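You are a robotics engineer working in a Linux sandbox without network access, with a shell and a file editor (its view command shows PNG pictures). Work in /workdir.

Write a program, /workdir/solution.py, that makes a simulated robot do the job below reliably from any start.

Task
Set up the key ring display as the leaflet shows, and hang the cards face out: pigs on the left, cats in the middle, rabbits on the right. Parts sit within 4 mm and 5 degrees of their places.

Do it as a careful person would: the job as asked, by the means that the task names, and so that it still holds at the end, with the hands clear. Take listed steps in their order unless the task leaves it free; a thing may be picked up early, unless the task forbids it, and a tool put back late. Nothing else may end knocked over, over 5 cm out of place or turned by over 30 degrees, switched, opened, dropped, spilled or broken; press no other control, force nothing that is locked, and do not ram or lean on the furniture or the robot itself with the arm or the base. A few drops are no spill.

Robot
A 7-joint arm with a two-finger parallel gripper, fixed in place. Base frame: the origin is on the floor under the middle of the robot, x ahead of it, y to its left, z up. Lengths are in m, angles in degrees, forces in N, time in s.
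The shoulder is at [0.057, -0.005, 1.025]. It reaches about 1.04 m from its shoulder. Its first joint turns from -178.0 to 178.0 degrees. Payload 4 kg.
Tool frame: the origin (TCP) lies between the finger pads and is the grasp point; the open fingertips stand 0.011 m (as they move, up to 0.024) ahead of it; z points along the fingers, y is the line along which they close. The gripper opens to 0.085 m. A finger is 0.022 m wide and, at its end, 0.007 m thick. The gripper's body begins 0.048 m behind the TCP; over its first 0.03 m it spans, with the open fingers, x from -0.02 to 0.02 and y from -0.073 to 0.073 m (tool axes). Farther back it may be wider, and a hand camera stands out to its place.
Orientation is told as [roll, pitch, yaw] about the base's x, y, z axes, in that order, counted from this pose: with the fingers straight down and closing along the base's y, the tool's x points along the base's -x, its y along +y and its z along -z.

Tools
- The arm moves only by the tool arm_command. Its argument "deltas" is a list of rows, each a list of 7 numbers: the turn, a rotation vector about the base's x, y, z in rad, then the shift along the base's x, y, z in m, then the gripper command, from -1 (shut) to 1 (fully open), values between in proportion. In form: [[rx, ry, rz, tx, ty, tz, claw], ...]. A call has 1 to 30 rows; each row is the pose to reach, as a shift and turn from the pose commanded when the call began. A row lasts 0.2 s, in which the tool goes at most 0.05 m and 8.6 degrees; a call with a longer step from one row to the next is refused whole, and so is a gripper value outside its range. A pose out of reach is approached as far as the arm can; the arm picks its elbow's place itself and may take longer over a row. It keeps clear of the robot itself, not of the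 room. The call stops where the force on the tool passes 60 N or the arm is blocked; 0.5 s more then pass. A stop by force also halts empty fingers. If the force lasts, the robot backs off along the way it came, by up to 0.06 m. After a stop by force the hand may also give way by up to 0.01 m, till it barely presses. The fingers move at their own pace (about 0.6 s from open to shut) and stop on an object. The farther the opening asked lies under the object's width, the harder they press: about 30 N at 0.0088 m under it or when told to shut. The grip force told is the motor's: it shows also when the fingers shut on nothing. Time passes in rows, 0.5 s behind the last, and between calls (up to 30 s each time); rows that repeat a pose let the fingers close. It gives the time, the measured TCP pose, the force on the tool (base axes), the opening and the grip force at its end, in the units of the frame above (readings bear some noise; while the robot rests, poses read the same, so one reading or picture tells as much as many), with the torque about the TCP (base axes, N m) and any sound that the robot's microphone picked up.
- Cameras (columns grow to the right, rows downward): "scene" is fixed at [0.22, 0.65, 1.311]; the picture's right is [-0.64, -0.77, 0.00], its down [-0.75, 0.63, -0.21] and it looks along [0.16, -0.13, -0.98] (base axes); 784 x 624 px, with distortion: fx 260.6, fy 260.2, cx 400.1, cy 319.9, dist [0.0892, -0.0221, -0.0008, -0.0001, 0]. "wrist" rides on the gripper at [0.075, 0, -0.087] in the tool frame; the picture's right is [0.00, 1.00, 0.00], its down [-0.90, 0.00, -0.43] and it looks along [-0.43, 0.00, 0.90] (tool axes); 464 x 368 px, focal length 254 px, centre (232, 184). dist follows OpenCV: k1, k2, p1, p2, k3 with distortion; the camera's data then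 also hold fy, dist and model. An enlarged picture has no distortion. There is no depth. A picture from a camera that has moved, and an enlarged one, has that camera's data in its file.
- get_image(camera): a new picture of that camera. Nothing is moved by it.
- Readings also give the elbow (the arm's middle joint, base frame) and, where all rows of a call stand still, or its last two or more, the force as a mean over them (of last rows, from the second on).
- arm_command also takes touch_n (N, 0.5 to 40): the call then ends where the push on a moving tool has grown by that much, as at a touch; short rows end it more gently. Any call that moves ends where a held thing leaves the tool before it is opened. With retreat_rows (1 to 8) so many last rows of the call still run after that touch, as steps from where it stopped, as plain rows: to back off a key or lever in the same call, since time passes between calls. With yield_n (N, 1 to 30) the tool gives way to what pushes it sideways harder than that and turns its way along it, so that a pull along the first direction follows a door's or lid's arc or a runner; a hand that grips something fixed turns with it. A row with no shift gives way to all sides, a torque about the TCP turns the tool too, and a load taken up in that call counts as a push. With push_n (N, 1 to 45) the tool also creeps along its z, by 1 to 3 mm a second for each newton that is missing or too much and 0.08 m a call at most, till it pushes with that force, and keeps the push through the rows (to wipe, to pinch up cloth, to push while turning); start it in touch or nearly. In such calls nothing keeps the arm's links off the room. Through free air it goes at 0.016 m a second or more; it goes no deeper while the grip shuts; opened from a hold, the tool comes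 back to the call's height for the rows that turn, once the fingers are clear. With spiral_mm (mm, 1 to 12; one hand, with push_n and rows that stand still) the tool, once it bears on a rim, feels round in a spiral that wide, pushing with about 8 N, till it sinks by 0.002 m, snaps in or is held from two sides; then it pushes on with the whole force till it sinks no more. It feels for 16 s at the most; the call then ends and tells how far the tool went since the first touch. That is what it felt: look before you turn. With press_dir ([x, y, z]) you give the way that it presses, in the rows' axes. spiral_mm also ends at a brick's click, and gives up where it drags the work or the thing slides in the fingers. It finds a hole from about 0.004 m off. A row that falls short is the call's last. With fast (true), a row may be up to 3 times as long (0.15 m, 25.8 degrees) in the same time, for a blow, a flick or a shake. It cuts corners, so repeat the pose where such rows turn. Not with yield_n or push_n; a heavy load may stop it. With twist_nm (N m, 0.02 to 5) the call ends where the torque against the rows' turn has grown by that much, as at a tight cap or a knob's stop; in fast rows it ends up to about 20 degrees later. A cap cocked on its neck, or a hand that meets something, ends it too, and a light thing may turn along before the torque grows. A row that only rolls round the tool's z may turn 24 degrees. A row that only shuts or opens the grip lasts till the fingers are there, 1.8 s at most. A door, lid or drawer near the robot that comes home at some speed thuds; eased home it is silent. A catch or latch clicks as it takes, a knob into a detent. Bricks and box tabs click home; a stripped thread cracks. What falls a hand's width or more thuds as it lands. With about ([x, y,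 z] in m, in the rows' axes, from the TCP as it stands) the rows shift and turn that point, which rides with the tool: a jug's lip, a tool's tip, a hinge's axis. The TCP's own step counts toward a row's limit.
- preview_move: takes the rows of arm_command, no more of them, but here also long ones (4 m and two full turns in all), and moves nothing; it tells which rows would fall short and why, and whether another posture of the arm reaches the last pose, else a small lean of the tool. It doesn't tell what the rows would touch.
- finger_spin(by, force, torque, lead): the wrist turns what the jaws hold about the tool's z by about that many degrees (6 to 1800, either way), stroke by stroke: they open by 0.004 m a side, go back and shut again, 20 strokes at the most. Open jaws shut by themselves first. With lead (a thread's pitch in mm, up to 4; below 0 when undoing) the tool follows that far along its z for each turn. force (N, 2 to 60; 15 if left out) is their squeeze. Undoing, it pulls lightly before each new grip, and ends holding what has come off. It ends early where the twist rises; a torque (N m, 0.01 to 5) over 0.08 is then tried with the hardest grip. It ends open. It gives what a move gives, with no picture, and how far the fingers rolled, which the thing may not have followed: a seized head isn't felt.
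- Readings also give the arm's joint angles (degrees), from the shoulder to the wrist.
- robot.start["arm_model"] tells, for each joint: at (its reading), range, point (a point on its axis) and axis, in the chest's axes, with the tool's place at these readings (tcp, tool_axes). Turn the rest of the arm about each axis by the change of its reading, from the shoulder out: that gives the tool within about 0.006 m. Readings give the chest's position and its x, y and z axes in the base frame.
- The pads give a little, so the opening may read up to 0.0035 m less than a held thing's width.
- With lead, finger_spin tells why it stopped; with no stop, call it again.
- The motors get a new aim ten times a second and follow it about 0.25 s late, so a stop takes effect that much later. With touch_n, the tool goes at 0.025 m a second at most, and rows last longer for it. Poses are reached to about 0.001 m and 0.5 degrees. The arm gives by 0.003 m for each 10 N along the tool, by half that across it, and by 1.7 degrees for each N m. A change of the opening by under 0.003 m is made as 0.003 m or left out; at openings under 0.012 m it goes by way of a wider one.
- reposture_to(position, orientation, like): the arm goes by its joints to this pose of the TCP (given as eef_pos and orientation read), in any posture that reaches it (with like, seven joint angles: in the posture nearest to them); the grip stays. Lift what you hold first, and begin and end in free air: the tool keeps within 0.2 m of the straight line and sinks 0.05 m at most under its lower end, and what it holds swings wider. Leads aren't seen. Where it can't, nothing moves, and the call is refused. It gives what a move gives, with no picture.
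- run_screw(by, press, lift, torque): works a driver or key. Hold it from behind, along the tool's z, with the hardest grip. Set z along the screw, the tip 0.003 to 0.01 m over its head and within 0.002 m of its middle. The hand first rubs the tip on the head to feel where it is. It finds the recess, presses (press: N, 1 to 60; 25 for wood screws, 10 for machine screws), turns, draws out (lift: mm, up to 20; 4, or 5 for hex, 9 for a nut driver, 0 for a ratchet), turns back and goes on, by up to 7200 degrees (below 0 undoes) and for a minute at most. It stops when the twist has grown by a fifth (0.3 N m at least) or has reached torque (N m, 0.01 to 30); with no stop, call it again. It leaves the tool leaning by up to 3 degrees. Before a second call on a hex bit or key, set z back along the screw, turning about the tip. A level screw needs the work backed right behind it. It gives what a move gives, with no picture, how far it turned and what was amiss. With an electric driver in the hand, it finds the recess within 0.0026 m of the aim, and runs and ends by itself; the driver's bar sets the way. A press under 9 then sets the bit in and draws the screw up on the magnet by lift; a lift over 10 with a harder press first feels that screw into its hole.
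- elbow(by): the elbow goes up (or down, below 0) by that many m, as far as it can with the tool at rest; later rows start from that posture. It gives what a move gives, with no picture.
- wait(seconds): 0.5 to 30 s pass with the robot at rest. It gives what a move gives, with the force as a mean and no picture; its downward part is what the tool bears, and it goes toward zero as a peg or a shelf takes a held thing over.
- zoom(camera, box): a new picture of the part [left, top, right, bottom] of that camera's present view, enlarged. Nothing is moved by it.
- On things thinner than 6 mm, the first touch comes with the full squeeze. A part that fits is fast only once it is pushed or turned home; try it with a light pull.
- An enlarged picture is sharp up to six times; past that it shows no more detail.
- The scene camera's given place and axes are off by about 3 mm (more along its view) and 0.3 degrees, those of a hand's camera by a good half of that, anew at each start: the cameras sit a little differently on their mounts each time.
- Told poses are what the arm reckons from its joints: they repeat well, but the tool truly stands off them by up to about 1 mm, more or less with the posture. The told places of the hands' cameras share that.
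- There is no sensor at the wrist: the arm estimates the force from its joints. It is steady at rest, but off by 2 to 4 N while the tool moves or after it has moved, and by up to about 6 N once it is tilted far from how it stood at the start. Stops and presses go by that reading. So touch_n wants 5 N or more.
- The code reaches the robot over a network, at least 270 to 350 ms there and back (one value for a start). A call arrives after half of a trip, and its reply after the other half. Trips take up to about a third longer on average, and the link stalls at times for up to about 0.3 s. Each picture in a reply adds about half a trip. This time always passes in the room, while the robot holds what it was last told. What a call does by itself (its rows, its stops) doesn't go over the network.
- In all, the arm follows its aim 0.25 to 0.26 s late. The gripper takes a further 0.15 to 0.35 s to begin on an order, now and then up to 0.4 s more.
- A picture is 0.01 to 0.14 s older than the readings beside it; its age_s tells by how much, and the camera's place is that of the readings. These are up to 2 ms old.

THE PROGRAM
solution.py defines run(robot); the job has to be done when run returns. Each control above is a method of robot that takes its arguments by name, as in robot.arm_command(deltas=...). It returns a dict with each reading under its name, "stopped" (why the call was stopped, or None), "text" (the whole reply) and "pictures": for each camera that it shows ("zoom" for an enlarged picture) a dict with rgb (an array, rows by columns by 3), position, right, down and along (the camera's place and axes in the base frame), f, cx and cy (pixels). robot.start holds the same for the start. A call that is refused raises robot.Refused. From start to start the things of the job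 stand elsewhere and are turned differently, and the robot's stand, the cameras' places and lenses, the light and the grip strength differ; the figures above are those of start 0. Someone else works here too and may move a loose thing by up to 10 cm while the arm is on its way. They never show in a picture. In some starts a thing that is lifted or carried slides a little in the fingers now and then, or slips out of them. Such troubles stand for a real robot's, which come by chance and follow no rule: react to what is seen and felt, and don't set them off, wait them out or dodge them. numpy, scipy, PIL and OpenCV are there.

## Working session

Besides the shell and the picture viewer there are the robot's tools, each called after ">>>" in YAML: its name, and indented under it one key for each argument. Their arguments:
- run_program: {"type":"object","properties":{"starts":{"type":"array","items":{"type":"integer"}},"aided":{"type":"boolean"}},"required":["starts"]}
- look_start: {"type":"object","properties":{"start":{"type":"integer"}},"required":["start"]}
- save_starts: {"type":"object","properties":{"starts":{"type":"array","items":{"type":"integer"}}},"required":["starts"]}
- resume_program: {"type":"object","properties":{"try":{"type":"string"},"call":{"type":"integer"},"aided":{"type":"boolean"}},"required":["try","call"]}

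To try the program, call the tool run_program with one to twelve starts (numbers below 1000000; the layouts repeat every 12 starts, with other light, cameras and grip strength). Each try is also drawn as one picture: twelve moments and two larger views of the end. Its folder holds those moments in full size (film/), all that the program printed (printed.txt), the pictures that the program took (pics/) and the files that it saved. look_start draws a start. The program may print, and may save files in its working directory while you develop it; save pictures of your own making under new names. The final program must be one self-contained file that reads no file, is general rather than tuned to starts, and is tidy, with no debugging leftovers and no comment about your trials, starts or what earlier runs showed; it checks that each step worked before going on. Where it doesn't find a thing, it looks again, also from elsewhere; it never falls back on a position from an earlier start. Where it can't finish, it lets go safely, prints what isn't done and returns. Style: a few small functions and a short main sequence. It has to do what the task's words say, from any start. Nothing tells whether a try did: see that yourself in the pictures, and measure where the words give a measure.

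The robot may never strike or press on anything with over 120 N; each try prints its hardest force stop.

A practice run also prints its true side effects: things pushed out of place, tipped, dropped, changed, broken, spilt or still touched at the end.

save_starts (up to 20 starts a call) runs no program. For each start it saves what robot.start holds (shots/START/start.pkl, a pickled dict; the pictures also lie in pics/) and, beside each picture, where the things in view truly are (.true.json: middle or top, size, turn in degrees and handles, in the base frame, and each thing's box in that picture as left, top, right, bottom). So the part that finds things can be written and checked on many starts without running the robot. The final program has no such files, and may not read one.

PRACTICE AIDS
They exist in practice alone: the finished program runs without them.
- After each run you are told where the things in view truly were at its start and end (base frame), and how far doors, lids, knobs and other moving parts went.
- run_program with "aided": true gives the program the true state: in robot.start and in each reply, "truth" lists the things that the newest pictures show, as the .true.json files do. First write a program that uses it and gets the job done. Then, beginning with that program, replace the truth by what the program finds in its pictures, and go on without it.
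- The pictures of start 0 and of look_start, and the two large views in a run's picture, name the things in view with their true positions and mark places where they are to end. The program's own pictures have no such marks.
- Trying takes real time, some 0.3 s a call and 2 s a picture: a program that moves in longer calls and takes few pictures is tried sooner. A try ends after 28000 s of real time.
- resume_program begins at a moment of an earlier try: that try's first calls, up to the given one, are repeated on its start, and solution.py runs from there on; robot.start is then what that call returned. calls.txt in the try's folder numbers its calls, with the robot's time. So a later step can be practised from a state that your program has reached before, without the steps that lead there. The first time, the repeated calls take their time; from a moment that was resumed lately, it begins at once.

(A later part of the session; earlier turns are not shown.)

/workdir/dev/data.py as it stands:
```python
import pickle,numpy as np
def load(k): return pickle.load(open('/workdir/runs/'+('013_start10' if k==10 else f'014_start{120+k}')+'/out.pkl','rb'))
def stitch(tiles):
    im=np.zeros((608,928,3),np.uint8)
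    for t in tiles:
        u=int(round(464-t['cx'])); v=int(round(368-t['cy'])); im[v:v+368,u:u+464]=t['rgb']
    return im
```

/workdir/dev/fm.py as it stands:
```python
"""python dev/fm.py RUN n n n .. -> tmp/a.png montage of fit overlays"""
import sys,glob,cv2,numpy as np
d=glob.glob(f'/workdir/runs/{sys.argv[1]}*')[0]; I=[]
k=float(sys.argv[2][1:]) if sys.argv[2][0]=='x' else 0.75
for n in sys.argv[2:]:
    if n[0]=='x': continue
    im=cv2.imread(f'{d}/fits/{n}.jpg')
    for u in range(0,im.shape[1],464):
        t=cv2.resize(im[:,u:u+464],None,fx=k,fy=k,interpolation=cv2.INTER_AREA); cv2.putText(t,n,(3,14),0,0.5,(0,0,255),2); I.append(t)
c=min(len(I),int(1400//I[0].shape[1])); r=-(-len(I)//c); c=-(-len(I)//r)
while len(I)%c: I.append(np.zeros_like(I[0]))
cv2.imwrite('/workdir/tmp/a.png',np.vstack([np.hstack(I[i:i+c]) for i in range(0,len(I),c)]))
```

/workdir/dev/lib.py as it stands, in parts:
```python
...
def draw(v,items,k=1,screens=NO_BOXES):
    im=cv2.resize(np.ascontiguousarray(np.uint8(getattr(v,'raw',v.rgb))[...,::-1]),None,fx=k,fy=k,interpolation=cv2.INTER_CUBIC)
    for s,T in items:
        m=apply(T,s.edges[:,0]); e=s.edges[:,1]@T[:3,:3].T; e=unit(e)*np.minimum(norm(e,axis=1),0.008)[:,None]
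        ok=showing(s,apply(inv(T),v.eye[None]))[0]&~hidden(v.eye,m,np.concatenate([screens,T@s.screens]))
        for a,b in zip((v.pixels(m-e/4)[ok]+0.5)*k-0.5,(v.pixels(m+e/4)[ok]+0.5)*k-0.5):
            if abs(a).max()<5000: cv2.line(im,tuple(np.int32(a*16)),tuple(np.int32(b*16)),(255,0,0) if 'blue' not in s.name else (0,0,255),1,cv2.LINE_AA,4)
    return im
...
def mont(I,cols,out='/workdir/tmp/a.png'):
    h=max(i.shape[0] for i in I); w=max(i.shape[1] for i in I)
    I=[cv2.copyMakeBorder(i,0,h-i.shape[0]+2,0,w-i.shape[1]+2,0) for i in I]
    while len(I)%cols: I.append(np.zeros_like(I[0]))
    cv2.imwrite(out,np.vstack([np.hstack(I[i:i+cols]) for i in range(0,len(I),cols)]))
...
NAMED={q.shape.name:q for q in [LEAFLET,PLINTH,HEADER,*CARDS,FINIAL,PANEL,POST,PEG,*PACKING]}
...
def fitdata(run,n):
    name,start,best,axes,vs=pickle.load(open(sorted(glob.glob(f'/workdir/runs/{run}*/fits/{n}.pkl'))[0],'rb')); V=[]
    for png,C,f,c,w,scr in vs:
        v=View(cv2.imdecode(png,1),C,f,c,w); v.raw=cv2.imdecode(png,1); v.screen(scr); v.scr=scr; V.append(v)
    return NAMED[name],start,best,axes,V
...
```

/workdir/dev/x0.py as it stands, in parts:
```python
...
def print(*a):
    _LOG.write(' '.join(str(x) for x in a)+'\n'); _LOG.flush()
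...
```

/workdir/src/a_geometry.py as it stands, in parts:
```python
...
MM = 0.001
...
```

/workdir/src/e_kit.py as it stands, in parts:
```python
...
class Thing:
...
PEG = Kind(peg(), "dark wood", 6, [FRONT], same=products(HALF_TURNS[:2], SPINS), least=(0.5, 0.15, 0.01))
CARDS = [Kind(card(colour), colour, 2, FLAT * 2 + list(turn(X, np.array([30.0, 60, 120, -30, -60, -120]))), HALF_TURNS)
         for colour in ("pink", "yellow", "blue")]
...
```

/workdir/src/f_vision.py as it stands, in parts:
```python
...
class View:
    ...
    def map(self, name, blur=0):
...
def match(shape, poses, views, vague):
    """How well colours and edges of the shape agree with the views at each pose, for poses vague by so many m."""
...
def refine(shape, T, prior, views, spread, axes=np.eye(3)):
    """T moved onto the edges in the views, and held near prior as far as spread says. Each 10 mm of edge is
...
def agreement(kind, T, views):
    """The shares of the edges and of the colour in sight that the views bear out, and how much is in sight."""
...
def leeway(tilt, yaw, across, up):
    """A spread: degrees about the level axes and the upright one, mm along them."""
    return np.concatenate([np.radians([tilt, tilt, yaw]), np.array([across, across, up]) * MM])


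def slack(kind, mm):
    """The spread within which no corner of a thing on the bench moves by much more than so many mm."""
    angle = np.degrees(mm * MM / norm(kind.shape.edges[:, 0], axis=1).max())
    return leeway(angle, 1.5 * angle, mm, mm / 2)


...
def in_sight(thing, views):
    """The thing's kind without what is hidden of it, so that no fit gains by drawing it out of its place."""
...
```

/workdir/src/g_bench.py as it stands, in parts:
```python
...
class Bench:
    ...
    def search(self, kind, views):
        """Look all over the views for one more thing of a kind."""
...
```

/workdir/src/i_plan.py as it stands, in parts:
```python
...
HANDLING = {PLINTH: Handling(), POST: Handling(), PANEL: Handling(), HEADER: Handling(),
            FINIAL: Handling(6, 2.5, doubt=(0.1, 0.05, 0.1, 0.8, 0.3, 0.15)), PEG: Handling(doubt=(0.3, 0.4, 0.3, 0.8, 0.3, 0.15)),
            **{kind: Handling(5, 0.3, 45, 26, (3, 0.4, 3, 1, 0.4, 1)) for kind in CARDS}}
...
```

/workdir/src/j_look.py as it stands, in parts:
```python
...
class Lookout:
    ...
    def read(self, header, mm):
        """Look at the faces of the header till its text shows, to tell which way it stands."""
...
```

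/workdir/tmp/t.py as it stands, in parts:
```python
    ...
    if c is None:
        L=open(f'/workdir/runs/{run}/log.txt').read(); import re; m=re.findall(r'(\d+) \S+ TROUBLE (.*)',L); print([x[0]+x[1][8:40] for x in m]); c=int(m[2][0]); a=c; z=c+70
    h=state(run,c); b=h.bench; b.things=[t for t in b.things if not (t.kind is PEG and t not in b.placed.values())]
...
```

View /workdir/runs/058_start33/film.png

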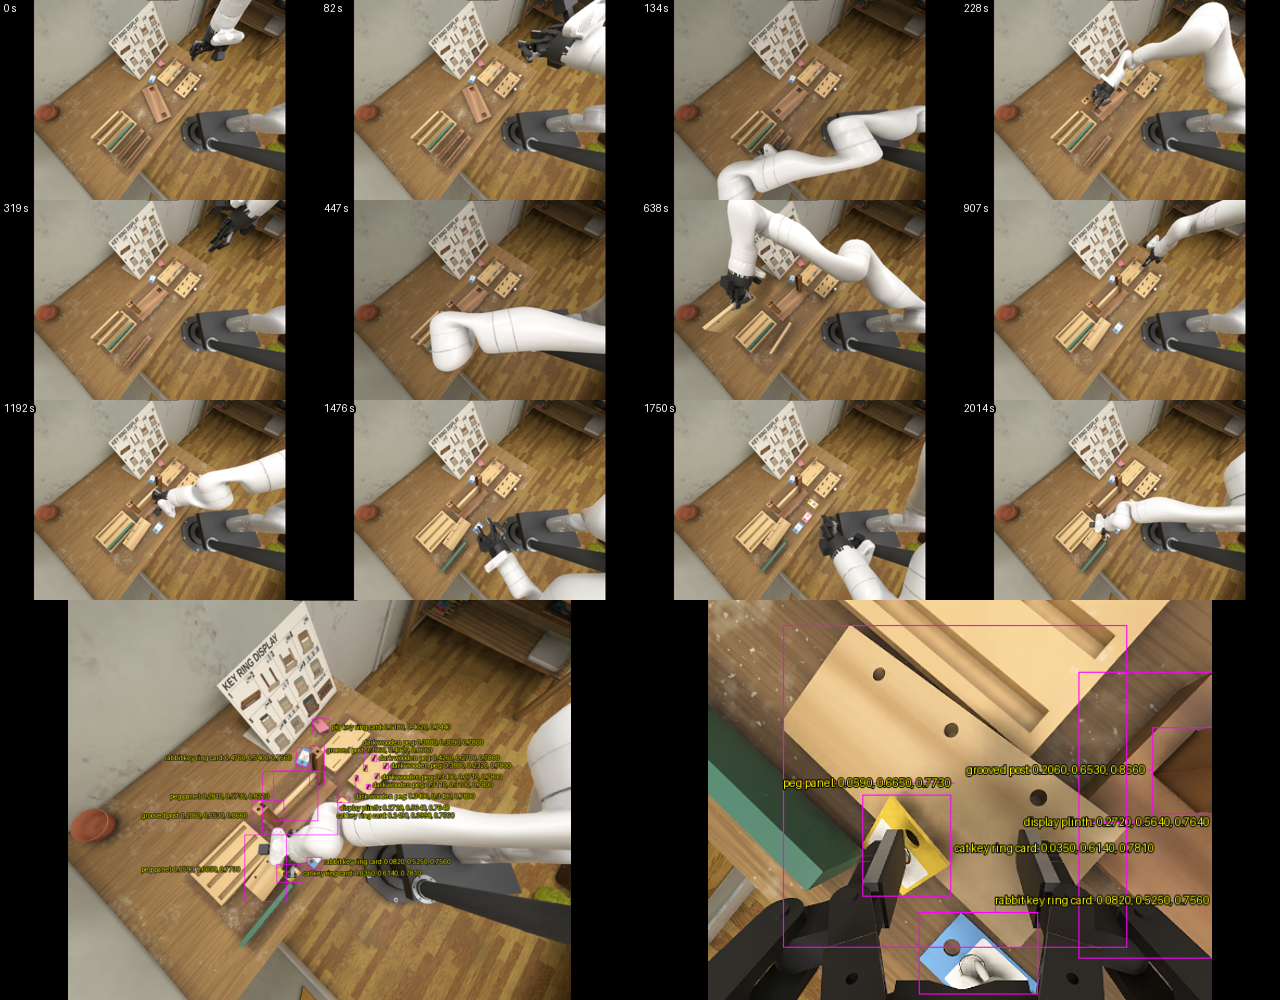

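```bash
cd /workdir; grep -v "fit#" runs/058_start33/log.txt | cut -c1-190 | grep -v "arm_command" | head -120
```

```text
0 0s look_over
13 270s missing [] undone [1, 2, 3, 4, 5, 6, 7, 8, 9, 10, 11, 12, 13, 14, 15, 16, 17, 18, 19]
13 270s set_plinth 
13 271s drag 
21 312s grasp -> True w29.5 g28
24 336s inspect plinth[0 33 14] x[1 0 0] z[0 0 1] 
26 341s carry_out step1 post
26 342s pick post[-289 -126 16] x[0 0 1] z[-1 0 0] grip30@[-8 0 25] z[-1 0 0] x[0 0 -1] 
29 355s pick post[-272 -127 1] x[-0.3 -0.1 1] z[-1 0 -0.3] grip30@[-8 0 2] z[-1 0 0.3] x[0.3 0 1] 
32 368s pick post[-289 -60 15] x[0 0 1] z[-1 0 0] grip30@[-8 0 -45] z[-1 0 0] x[0 0 1] 
41 382s grasp -> True w29.9 g32
43 389s put rest post[0 -104 15] x[0 0 1] z[-1 0 0] 
49 403s release left 0.4
50 405s insert 0.0 -> True 
50 405s inspect post[0 -104 15] x[0 0 1] z[-1 0 0] 
52 411s pick post[2 -104 15] x[0 0 1] z[-1 0 0] grip30@[-8 0 -2] z[-1 0 -0.3] x[-0.3 0 1] 
60 423s grasp -> True w29.9 g27
62 426s put step1 post[-111 48 116] x[1 0 0] z[0 0 1] 
77 450s insert 0.0 -> False 
89 469s insert 1.3 -> False 
101 486s release left -1.5
102 489s insert -1.3 -> True 
104 490s carry_out step2 post
104 492s pick post[-292 -126 -8] x[-0.3 0 1] z[-1 0 -0.3] grip30@[-8 0 2] z[-1 0 0.3] x[0.3 0 1] 
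118 512s TROUBLE Trouble('the post could not be taken') ['carry_out', 'bring', 'pick']
118 512s look_over
142 559s missing [] undone [2, 3, 4, 5, 6, 7, 8, 9, 10, 11, 12, 13, 14, 15, 16, 17, 18, 19]
142 559s carry_out step2 post
142 560s pick post[-290 -126 16] x[0 0 1] z[-1 0 0] grip30@[-8 0 0] z[-1 0 0] x[0 0 1] 
152 577s grasp -> True w29.9 g26
154 584s put rest post[-75 -130 111] x[1 0 0] z[0 0 1] 
161 600s release left -0.6
162 602s insert 0.0 -> True 
162 602s inspect post[-75 -130 111] x[1 0 0] z[0 0 1] 
165 608s pick post[-75 -132 110] x[1 0 0] z[0 0 1] grip30@[2 0 87] z[0.3 0 -1] x[-1 0 -0.3] 
175 622s grasp -> True w29.9 g26
177 625s put step2 post[109 43 116] x[-1 0 0] z[0 0 1] 
191 651s release left 0.1
192 654s insert 0.0 -> True 
194 655s carry_out step3 panel
194 661s pick panel[-295 73 48] x[1 0 0] z[0 0 1] grip15@[12 0 23] z[-0.5 0 -0.9] x[-0.9 0 0.5] 
205 675s grasp -> True w15.1 g27
207 682s put rest panel[-75 -130 42] x[1 0 0] z[0 0 1] 
210 689s reposture_to 0 F [-0.5 2.7 -1] w6.8 STOP thing left the tool; the commanded 
210 689s TROUBLE Trouble('a thing slipped out of the fingers') ['carry_out', 'bring', 'put', 'travel', 'reach', '<genexpr>', 'reposture', 'note']
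210 689s look_over
237 747s missing [] undone [3, 4, 5, 6, 7, 8, 9, 10, 11, 12, 13, 14, 15, 16, 17, 18, 19]
237 747s carry_out step3 panel
237 750s pick panel[-295 128 49] x[1 0 0] z[0 0 1] grip15@[11 0 23] z[-0.6 0 -0.8] x[0.8 0 -0.6] 
248 771s grasp -> True w14.8 g30
250 778s put rest panel[-75 -130 42] x[1 0 0] z[0 0 1] 
257 829s put rest panel[-75 -130 42] x[1 0 0] z[0 0 1] 
262 841s release left 0.0
263 843s insert 0.0 -> True 
263 843s inspect panel[-75 -130 42] x[1 0 0] z[0 0 1] 
266 905s pick panel[-75 -129 41] x[1 0 0] z[0 0 1] grip15@[-17 0 22] z[-0.3 0 -0.9] x[-0.9 0 0.3] 
275 915s grasp -> True w14.8 g31
277 919s put step3 panel[0 45 71] x[1 0 0] z[0 0 1] 
299 974s release left 0.5
300 977s insert 0.0 -> True 
302 979s carry_out step4 panel
302 979s free step4 panel[0 46 155] x[1 0 0] z[0 0 1]
302 979s park blue card[295 38 44] x[1 0 0] z[0 -0.1 1] 
302 1005s pick blue card[295 38 44] x[1 0 0] z[0 -0.1 1] grip46@[0 -3 10] z[0 0 -1] x[0 1 0] 
314 1022s grasp -> True w46.1 g14
316 1038s put rest blue card[-75 -130 36] x[0 1 0] z[-0.3 0 1] 
323 1057s release left 0.0
324 1059s insert 0.0 -> True 
324 1059s inspect blue card[-101 -130 0] x[0 1 0] z[-1 0 0] 
326 1063s free step4 panel[0 46 155] x[1 0 0] z[0 0 1]
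326 1063s park pink card[375 38 43] x[1 0 0] z[0 -0.1 1] 
326 1083s pick pink card[375 38 43] x[1 0 0] z[0 -0.1 1] grip46@[0 -3 10] z[0 0.3 -1] x[0 1 0.3] 
331 1114s pick pink card[375 43 43] x[1 0.1 0] z[0 0 1] grip46@[0 -3 10] z[0 0.3 -1] x[0 1 0.3] 
336 1140s pick pink card[375 37 44] x[1 0 0] z[0 -0.1 1] grip46@[0 -3 10] z[0 0.3 -1] x[0 1 0.3] 
341 1166s pick pink card[379 43 44] x[1 0 0] z[0 0 1] grip46@[0 -3 10] z[0 0.3 -1] x[0 1 0.3] 
346 1203s pick pink card[374 37 44] x[1 0 0] z[0 -0.1 1] grip46@[0 -3 10] z[0 0.3 -1] x[0 1 0.3] 
351 1238s pick pink card[375 42 44] x[1 0 0] z[0 0 1] grip46@[0 -3 10] z[0 0.3 -1] x[0 1 0.3] 
356 1261s pick pink card[374 37 44] x[1 0 0] z[0 -0.1 1] grip46@[0 -3 10] z[0 0.3 -1] x[0 1 0.3] 
361 1285s pick pink card[370 42 44] x[1 0 0.1] z[-0.1 0 1] grip46@[0 -3 10] z[0 0.3 -1] x[0 1 0.3] 
366 1307s pick pink card[374 37 44] x[1 0 0] z[0 -0.1 1] grip46@[0 -3 10] z[0 0.3 -1] x[0 1 0.3] 
371 1334s pick pink card[375 42 44] x[1 0 0] z[0 0 1] grip46@[0 -3 10] z[0 0.3 -1] x[0 1 0.3] 
376 1362s pick pink card[374 37 44] x[1 0 0] z[0 -0.1 1] grip46@[0 -3 10] z[0 0.3 -1] x[0 1 0.3] 
381 1388s pick pink card[374 42 44] x[1 0 0] z[0 0 1] grip46@[0 -3 10] z[0 0.3 -1] x[0 1 0.3] 
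386 1415s pick pink card[374 37 44] x[1 0 0] z[0 -0.1 1] grip46@[0 -3 10] z[0 0.3 -1] x[0 1 0.3] 
391 1439s pick pink card[386 42 30] x[1 0 0.2] z[-0.2 0 1] grip46@[0 -3 22] z[0 0.3 -1] x[0 1 0.3] 
394 1464s pick pink card[380 35 33] x[1 0 0.1] z[-0.1 -0.1 1] grip46@[0 -3 22] z[0 0.3 -1] x[0 1 0.3] 
398 1489s pick pink card[380 41 33] x[1 0 0.1] z[-0.1 0 1] grip46@[0 -3 10] z[0 0.3 -1] x[0 1 0.3] 
402 1495s TROUBLE Trouble('the pink card does not get to its place') ['carry_out', 'free', '<genexpr>', 'park', 'bring']
403 1497s look_over
431 1647s missing [] undone [4, 5, 6, 7, 8, 9, 10, 11, 12, 13, 14, 15, 16, 17, 18, 19]
431 1647s carry_out step4 panel
431 1649s pick panel[-9 45 154] x[1 0 0] z[0 0 1] grip15@[13 0 22] z[-0.3 0 -0.9] x[-0.9 0 0.3] 
438 1667s pick panel[-20 70 138] x[1 0 -0.1] z[0.1 -0.6 0.8] grip15@[14 0 22] z[-0.2 0 -1] x[-1 0 0.2] 
443 1673s TROUBLE Trouble('the panel has been moved') ['carry_out', 'bring', 'pick']
443 1673s look_over
467 1872s missing [] undone [4, 5, 6, 7, 8, 9, 10, 11, 12, 13, 14, 15, 16, 17, 18, 19]
467 1872s carry_out step4 panel
467 1873s pick panel[-297 122 48] x[-1 0 0] z[0 0 1] grip15@[-26 0 23] z[0.6 0 -0.8] x[-0.8 0 -0.6] 
473 1890s pick panel[-292 139 31] x[-1 0 -0.1] z[-0.1 -0.2 1] grip15@[-12 0 23] z[0.5 0 -0.9] x[0.9 0 0.5] 
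480 1902s pick panel[-293 128 3] x[-1 0 -0.1] z[-0.1 -0.1 1] grip15@[-57 0 23] z[0.5 0 -0.9] x[0.9 0 0.5] 
485 1908s free step4 panel[-1 46 155] x[1 0 0] z[0 0 1]
485 1908s park header[-295 18 33] x[-1 0 0] z[0 0 1] 
485 1908s inspect header[-295 18 33] x[-1 0 0] z[0 0 1]
490 1919s pick header[-295 18 31] x[1 0 0] z[0 0 1] grip15@[-3 0 7] z[-0.5 0 -0.9] x[-0.9 0 0.5] 
502 1932s grasp -> True w14.8 g25
504 1939s put rest header[-325 -130 26] x[1 0 0] z[0 0 1] 
508 1946s release left -0.9
509 1948s insert 0.0 -> True 
509 1948s inspect header[-325 -130 26] x[1 0 0] z[0 0 1] 
512 1953s free step4 panel[-1 46 155] x[1 0 0] z[0 0 1]
512 1953s TROUBLE Trouble("the panel can't be reached") ['carry_out', 'free']
512 1953s look_over
535 2064s missing [] undone [4, 5, 6, 7, 8, 9, 10, 11, 12, 13, 14, 15, 16, 17, 18, 19]
535 2064s carry_out step4 panel
535 2064s free step4 panel[0 45 155] x[1 0 0] z[0 0 1]
535 2064s park yellow card[214 37 43] x[1 0 0] z[0 -0.1 1] 
535 2074s pick yellow card[214 37 43] x[1 0 0] z[0 -0.1 1] grip46@[0 -3 10] z[0 0 -1] x[0 1 0] 
545 2096s grasp -> True w46.1 g13
547 2106s put rest yellow card[100 -130 36] x[1 0 0] z[0 0.3 1] 
555 2120s release left 0.1
```

```bash
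cd /workdir
grep -n "fit#" runs/058_start33/log.txt | sed -n '4,16p' | cut -c1-170; grep "fit#" runs/058_start33/log.txt | awk '$1>=326 && $1<=346' | cut -c1-150; grep -v "fit#" runs/058_start33/log.txt | cut -c1-160 | grep -v "arm_command" | tail -32 | grep -v "release\|insert"
```

```text
12:29 351s fit#4 post [0.32 0.96] [0 0 3.9] [-0.3 -6 -0.4] ERR [6.6 -3.8 0.7]
13:29 351s fit#5 post [0.39 0.91] [-1.6 1.8 2.4] [7.7 -4.2 -1.1] ERR [11.7 -0.5 0.5]
14:29 351s fit#6 post [0.5 1] [-15.4 -13.7 7.2] [25.4 -14.8 -17.8] ERR [19.9 -0.2 -14.2]
16:32 363s fit#7 post [0.44 0.86] [0.7 1.1 -1.9] [-1.8 4.1 -2.5] ERR [15.7 1.3 -16.7]
17:32 363s fit#8 post [0.56 0.92] [-0.9 2.1 -2.4] [-13.3 15.8 -8.1] ERR [-0.2 0.9 -22.8]
18:32 363s fit#9 post [0.49 0.97] [-4.9 12.6 -9.6] [-1.4 -5.8 -28.4] ERR [20 0.1 -39.3]
20:35 376s fit#10 post [0.85 0.95] [0.1 0 0.1] [-5.8 4 0] ERR [-5 -0.5 0.1]
21:37 377s fit#11 post [0.77 0.9] [0 0 0] [0 0.1 0.2] ERR [-5.1 -0.4 0.3]
22:37 378s fit#12 post [0.78 0.9] [-0.6 -1.2 -1.5] [0.5 -0.6 0.2] ERR [-5.5 -0.2 0.5]
23:37 378s fit#13 post [0.77 0.9] [0.8 -0.9 -0.6] [0.7 -0.3 0.2] ERR [-5.2 -0.2 0.3]
25:43 386s fit#14 post [0.79 0.66] [0 -0.7 -0.1] [-3.1 -0.2 0.2] ERR [-1.7 0.1 1.2]
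27:46 396s fit#15 post [0.85 0.55] [0 0 0] [-0.8 0 1.2] ERR [-0.2 -0.3 0.2]
33:52 410s fit#16 post [0.9 0.42] [0 0.3 -0.4] [1.1 -1.8 0.1] ERR [1 -0.1 0]
326 1063s fit#84 blue card [0.96 1] [0.4 -0.3 0.3] [-3.3 3.3 1] ERR [-264.9 -292.4 -5.6]
331 1093s fit#85 pink card [0.56 0.53] [-3.7 4.3 2.9] [3.9 2.7 -0.1] ERR [1.6 11 0.3]
331 1093s fit#86 pink card [0.65 0.66] [-8.5 -0.3 1.3] [0.6 5.2 -1.7] ERR [-3.7 10.4 -1.1]
331 1093s fit#87 pink card [0.68 0.83] [-0.4 7.1 4.7] [5.8 3.6 -11] ERR [0.8 9.9 -13]
336 1122s fit#88 pink card [0.86 1] [3.7 -4.7 -3] [-4.5 -3.2 0.5] ERR [0.7 5.6 0.8]
341 1148s fit#89 pink card [0.58 0.49] [-2.7 6.3 -0.1] [7.1 1 -0.1] ERR [5 11.4 0.7]
341 1149s fit#90 pink card [0.65 0.67] [-8 2.3 1.8] [-0.8 8.1 -0.3] ERR [-4.4 10.5 1.2]
341 1149s fit#91 pink card [0.36 0.39] [-5 -0.9 17.6] [-3.3 15 0.9] ERR [-2.8 13.3 -3.8]
346 1174s fit#92 pink card [0.9 1] [2.7 -6.3 0.1] [-7.4 -0.9 0.1] ERR [0.5 5.5 0.8]
582 2209s TROUBLE Trouble("the panel can't be reached") ['carry_out', 'free']
582 2210s look_over
606 2431s missing [] undone [4, 5, 6, 7, 8, 9, 10, 11, 12, 13, 14, 15, 16, 17, 18, 19]
606 2431s carry_out step4 panel
606 2431s free step4 panel[-1 46 155] x[1 0 0] z[0 0 1]
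606 2431s TROUBLE Trouble("the panel can't be reached") ['carry_out', 'free']
606 2432s look_over
634 2587s missing [] undone [4, 5, 6, 7, 8, 9, 10, 11, 12, 13, 14, 15, 16, 17, 18, 19]
634 2587s carry_out step4 panel
634 2587s free step4 panel[-1 46 155] x[1 0 0] z[0 0 1]
634 2587s TROUBLE Trouble("the panel can't be reached") ['carry_out', 'free']
634 2587s look_over
657 2732s missing [] undone [4, 5, 6, 7, 8, 9, 10, 11, 12, 13, 14, 15, 16, 17, 18, 19]
657 2732s carry_out step4 panel
657 2732s free step4 panel[-1 46 156] x[1 0 0] z[0 0 1]
657 2732s park yellow card[374 108 44] x[1 0 0] z[0 -0.1 1] 
657 2737s pick yellow card[374 108 44] x[1 0 0] z[0 -0.1 1] grip46@[0 -3 10] z[0 0.3 -1] x[0 1 0.3] 
662 2763s pick yellow card[370 112 44] x[1 0 0] z[0 0 1] grip46@[0 -3 10] z[0 0.3 -1] x[0 1 0.3] 
667 2775s pick yellow card[374 106 44] x[1 0 0] z[0 -0.1 1] grip46@[0 -3 10] z[0 0.3 -1] x[0 1 0.3] 
672 2786s pick yellow card[375 111 44] x[1 0 0] z[0 0 1] grip46@[0 -3 10] z[0 0.3 -1] x[0 1 0.3] 
677 2798s pick yellow card[374 106 44] x[1 0 0] z[0 -0.1 1] grip46@[0 -3 10] z[0 0.3 -1] x[0 1 0.3] 
682 2811s pick yellow card[375 111 44] x[1 0 0] z[0 0 1] grip46@[0 -3 10] z[0 0.3 -1] x[0 1 0.3] 
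687 2823s pick yellow card[374 106 44] x[1 0 0] z[0 -0.1 1] grip46@[0 -3 10] z[0 0.3 -1] x[0 1 0.3] 
692 2835s pick yellow card[375 111 44] x[1 0 0] z[0 0 1] grip46@[0 -3 10] z[0 0.3 -1] x[0 1 0.3] 
697 2847s pick yellow card[374 106 44] x[1 0 0] z[0 -0.1 1] grip46@[0 -3 10] z[0 0.3 -1] x[0 1 0.3] 
707 2860s grasp -> True w46.1 g13
709 2870s put rest yellow card[-200 -78 36] x[1 0 0] z[0 0.3 1] 
719 2908s inspect yellow card[-200 -52 0] x[1 0 0] z[0 1 0] 
721 2912s TROUBLE Trouble('the yellow card is not where it was thought to be') ['carry_out', 'free', '<genexpr>', 'park', 'bring', 'put', 'check_seat', 'inspect
721 2912s END t 2013.2
```

```bash
cd /workdir; python dev/fm.py 058_start33 x0.9 4 6 10 85 86 88
```

```text
(no output)
```

View /workdir/tmp/a.png

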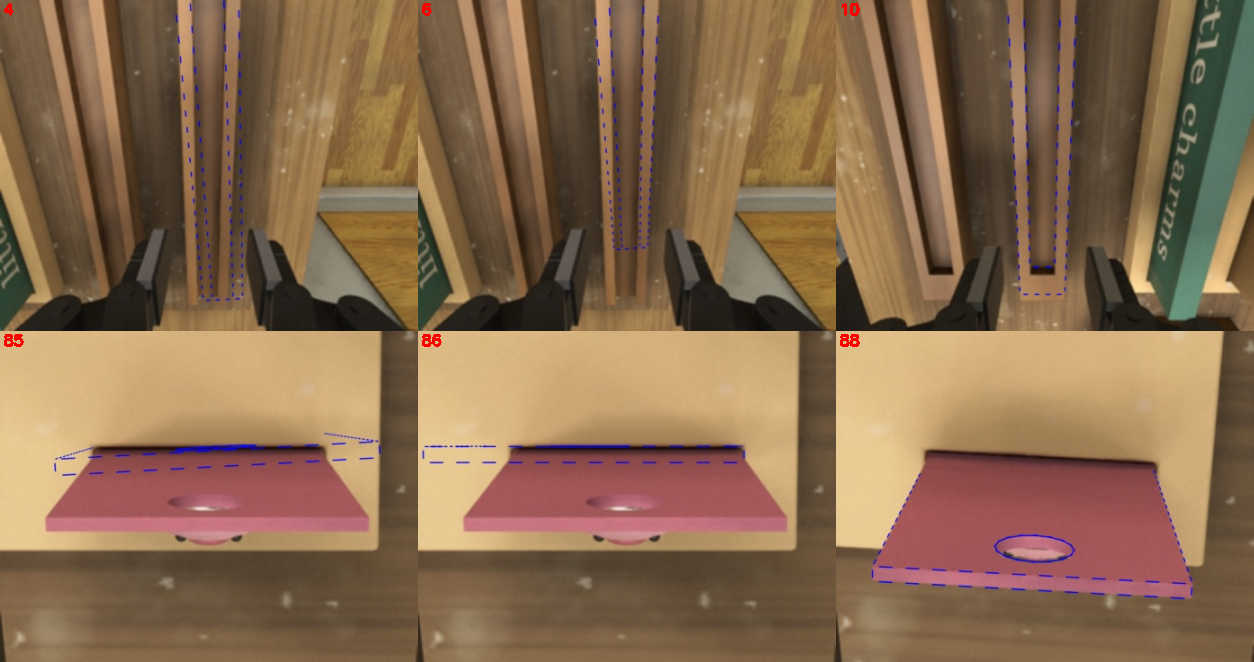

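```bash
cd /workdir; export OMP_NUM_THREADS=1 OPENBLAS_NUM_THREADS=1; cat > tmp/f1.py <<'E'
exec(open('dev/lib.py').read())
I=[]
for n in (4,85,89):
    kind,start,best,axes,V=fitdata('058_start33',n)
    th=Thing(kind,start); k2=in_sight(th,V); sp=slack(kind,3)
    r=refine(k2.shape,start,start,V,sp)
    print(n,len(kind.shape.edges),len(k2.shape.edges),len(kind.shape.spots),len(k2.shape.spots))
    for name,T in (('start',start),('refined',r),('best',best)):
        print(name,[round(float(match(k2.shape,T[None],V,v*MM)[0]),2) for v in (0.5,1,2)],[round(float(match(kind.shape,T[None],V,v*MM)[0]),2) for v in (0.5,1,2)],agreement(k2,T,V))
    I+= [draw(V[0],[(kind.shape,start)]), cv2.cvtColor(np.uint8((V[0].map(kind.colour)+0.6)*159),cv2.COLOR_GRAY2BGR)]
mont(I[::2]+I[1::2],3)
E
python tmp/f1.py
```

```text
4 200 89 112 22
start [2.2, 2.69, 2.83] [0.83, 1.0, 1.02] [0.63 0.51 0.89]
refined [2.41, 2.86, 2.93] [0.91, 1.07, 1.06] [0.9  0.53 0.89]
best [2.82, 3.14, 3.5] [0.72, 0.86, 1.03] [0.32 0.96 0.9 ]
85 204 72 134 44
start [0.86, 1.19, 1.44] [0.32, 0.44, 0.54] [0.22 1.   0.21]
refined [1.44, 1.44, 1.65] [0.53, 0.53, 0.61] [0.82 1.   0.22]
best [1.78, 2.07, 2.06] [0.66, 0.77, 0.77] [0.56 0.53 0.08]
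89 204 72 134 44
start [1.41, 1.43, 1.63] [0.52, 0.53, 0.61] [0.78 1.   0.21]
refined [1.42, 1.43, 1.64] [0.53, 0.53, 0.61] [0.79 1.   0.22]
best [1.67, 2.03, 2.07] [0.62, 0.76, 0.77] [0.58 0.49 0.07]
```

View /workdir/tmp/a.png

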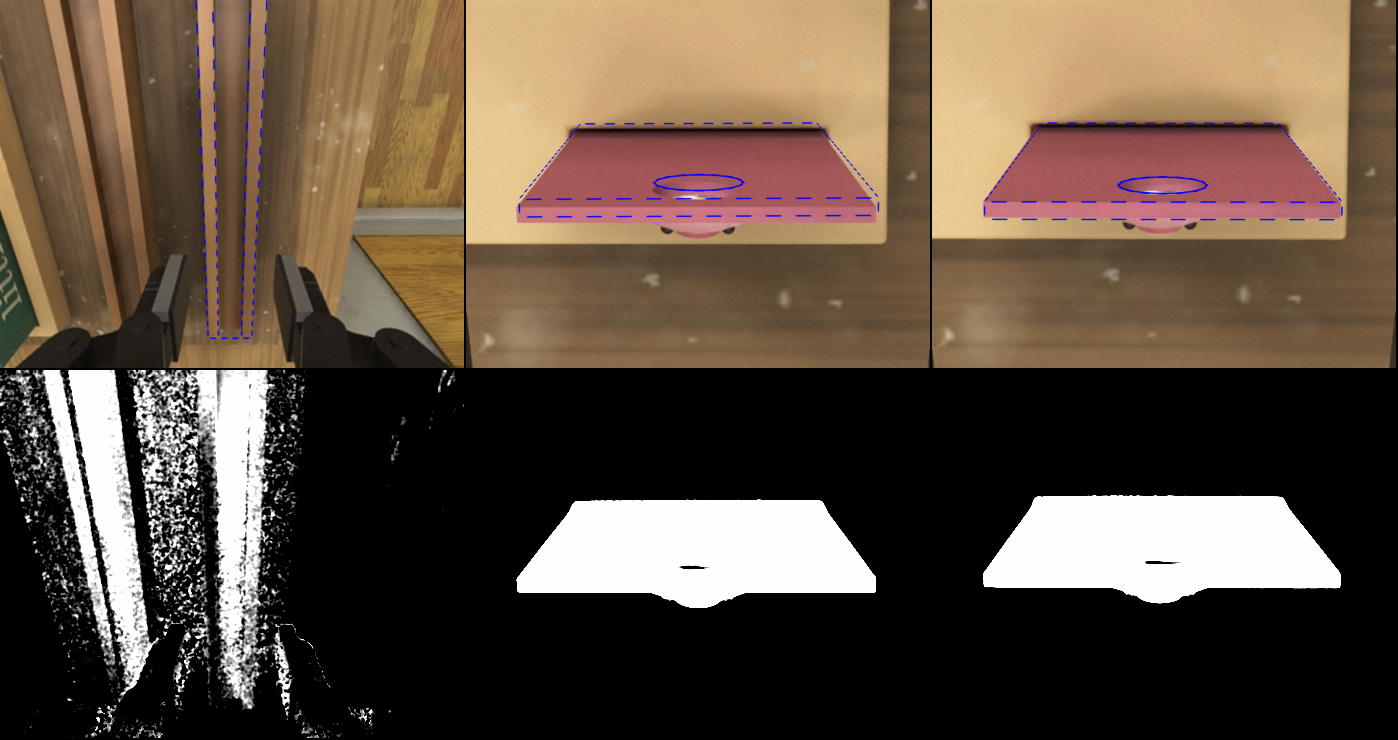

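```bash
cd /workdir; export OMP_NUM_THREADS=1 OPENBLAS_NUM_THREADS=1; cat > tmp/f2.py <<'E'
exec(open('dev/lib.py').read())
import re,collections
run=sys.argv[1]; out=collections.defaultdict(list); prev=None
L=[l for l in open(f'runs/{run}/log.txt') if 'fit#' in l]
groups=[]
for l in L:
    w=l.split(); n=int(w[2][4:]); name=re.search(r'fit#\d+ (.*?) \[',l).group(1)
    if groups and groups[-1][0]==(w[0],name): groups[-1][1].append((n,l))
    else: groups.append(((w[0],name),[(n,l)]))
for (call,name),g in groups:
    if name not in NAMED: continue
    try: kind,start,best,axes,V=fitdata(run,g[0][0])
    except Exception as e: continue
    held=not np.allclose(axes,np.eye(3))
    if kind is PEG and not held and not np.allclose(axes,np.eye(3)): continue
    th=Thing(kind,start)
    try: k2=kind if held else in_sight(th,V)
    except Hidden: continue
    sp=HANDLING[kind].doubt*np.repeat([np.radians(1),MM],3) if held and kind in HANDLING else np.minimum(slack(kind,2),leeway(3,90,99,99) if kind in CARDS else leeway(.3,90,99,.7))
    r=refine(k2.shape,start,start,V,sp,axes); e=agreement(k2,r,V)[0]; e0=agreement(k2,best,V)[0]
    d=norm(Thing(kind,r).corners-Thing(kind,best).corners,axis=1).max()/MM
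    out[name[-4:],held].append((e,e0,d,len(g),g[0][0]))
for k,v in out.items():
    v=np.array(v); ok=v[:,0]>0.8
    print(k,len(v),'accepted',ok.sum(),'better',(v[:,0]>v[:,1]+0.05).sum(),'worse',(ok&(v[:,0]<v[:,1]-0.05)).sum(),'d',np.percentile(v[ok,2],[50,90,100]) if ok.any() else '',[(int(r[4]),round(r[0],2),round(r[1],2),round(r[2],1)) for r in v[ok&(v[:,2]>1.5)].tolist()][:6])
E
python tmp/f2.py 058_start23 > tmp/o1 & python tmp/f2.py 058_start15 > tmp/o2; wait; cat tmp/o1 tmp/o2
```

```text
('inth', False) 90 accepted 10 better 8 worse 0 d [0.4  1.61 2.77] [(72, 0.94, 0.84, 2.8)]
('post', False) 19 accepted 12 better 1 worse 0 d [0.11 0.42 2.62] [(16, 0.88, 0.81, 2.6)]
('post', True) 8 accepted 4 better 0 worse 0 d [0.04 0.62 0.87] []
('anel', False) 12 accepted 10 better 0 worse 0 d [0.04 0.11 0.15] []
('anel', True) 8 accepted 7 better 0 worse 0 d [0.   0.01 0.01] []
('ader', False) 5 accepted 5 better 0 worse 0 d [0.11 0.53 0.81] []
('ader', True) 3 accepted 3 better 0 worse 0 d [0.   0.01 0.02] []
('nial', False) 12 accepted 7 better 0 worse 0 d [0.64 1.18 1.4 ] []
('nial', True) 8 accepted 0 better 0 worse 0 d  []
('lock', False) 6 accepted 6 better 0 worse 0 d [0.01 0.02 0.03] []
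('peg', False) 18 accepted 12 better 0 worse 0 d [0.48 1.04 1.29] []
('peg', True) 63 accepted 17 better 13 worse 0 d [0.02 0.84 1.13] []
('card', False) 35 accepted 29 better 0 worse 0 d [0.02 0.11 1.16] []
('card', True) 24 accepted 22 better 0 worse 0 d [0.01 0.03 0.34] []
('nial', False) 13 accepted 12 better 0 worse 0 d [0.24 0.53 1.2 ] []
('nial', True) 9 accepted 6 better 0 worse 0 d [0.   0.01 0.01] []
('lock', False) 8 accepted 8 better 0 worse 0 d [0.01 0.02 0.03] []
('inth', False) 82 accepted 10 better 13 worse 0 d [0.29 0.9  1.08] []
('post', False) 18 accepted 13 better 1 worse 0 d [0.09 2.48 8.16] [(25, 0.87, 0.89, 1.8), (26, 0.91, 0.87, 8.2), (27, 0.83, 0.82, 2.7)]
('post', True) 10 accepted 5 better 0 worse 0 d [0.02 0.05 0.06] []
('anel', False) 15 accepted 11 better 0 worse 0 d [0.02 0.15 3.43] [(59, 0.82, 0.81, 3.4)]
('anel', True) 10 accepted 10 better 0 worse 0 d [0.01 0.08 0.09] []
('ader', False) 6 accepted 5 better 0 worse 0 d [0.01 0.03 0.03] []
('ader', True) 3 accepted 3 better 0 worse 0 d [0.08 0.11 0.11] []
('peg', False) 18 accepted 14 better 0 worse 0 d [0.4  0.88 1.05] []
('peg', True) 65 accepted 18 better 12 worse 0 d [0.   0.64 5.15] [(244, 0.81, 0.38, 5.2)]
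('card', False) 36 accepted 31 better 0 worse 0 d [0.04 0.1  0.22] []
('card', True) 26 accepted 25 better 0 worse 1 d [0.01 0.01 1.28] []
```

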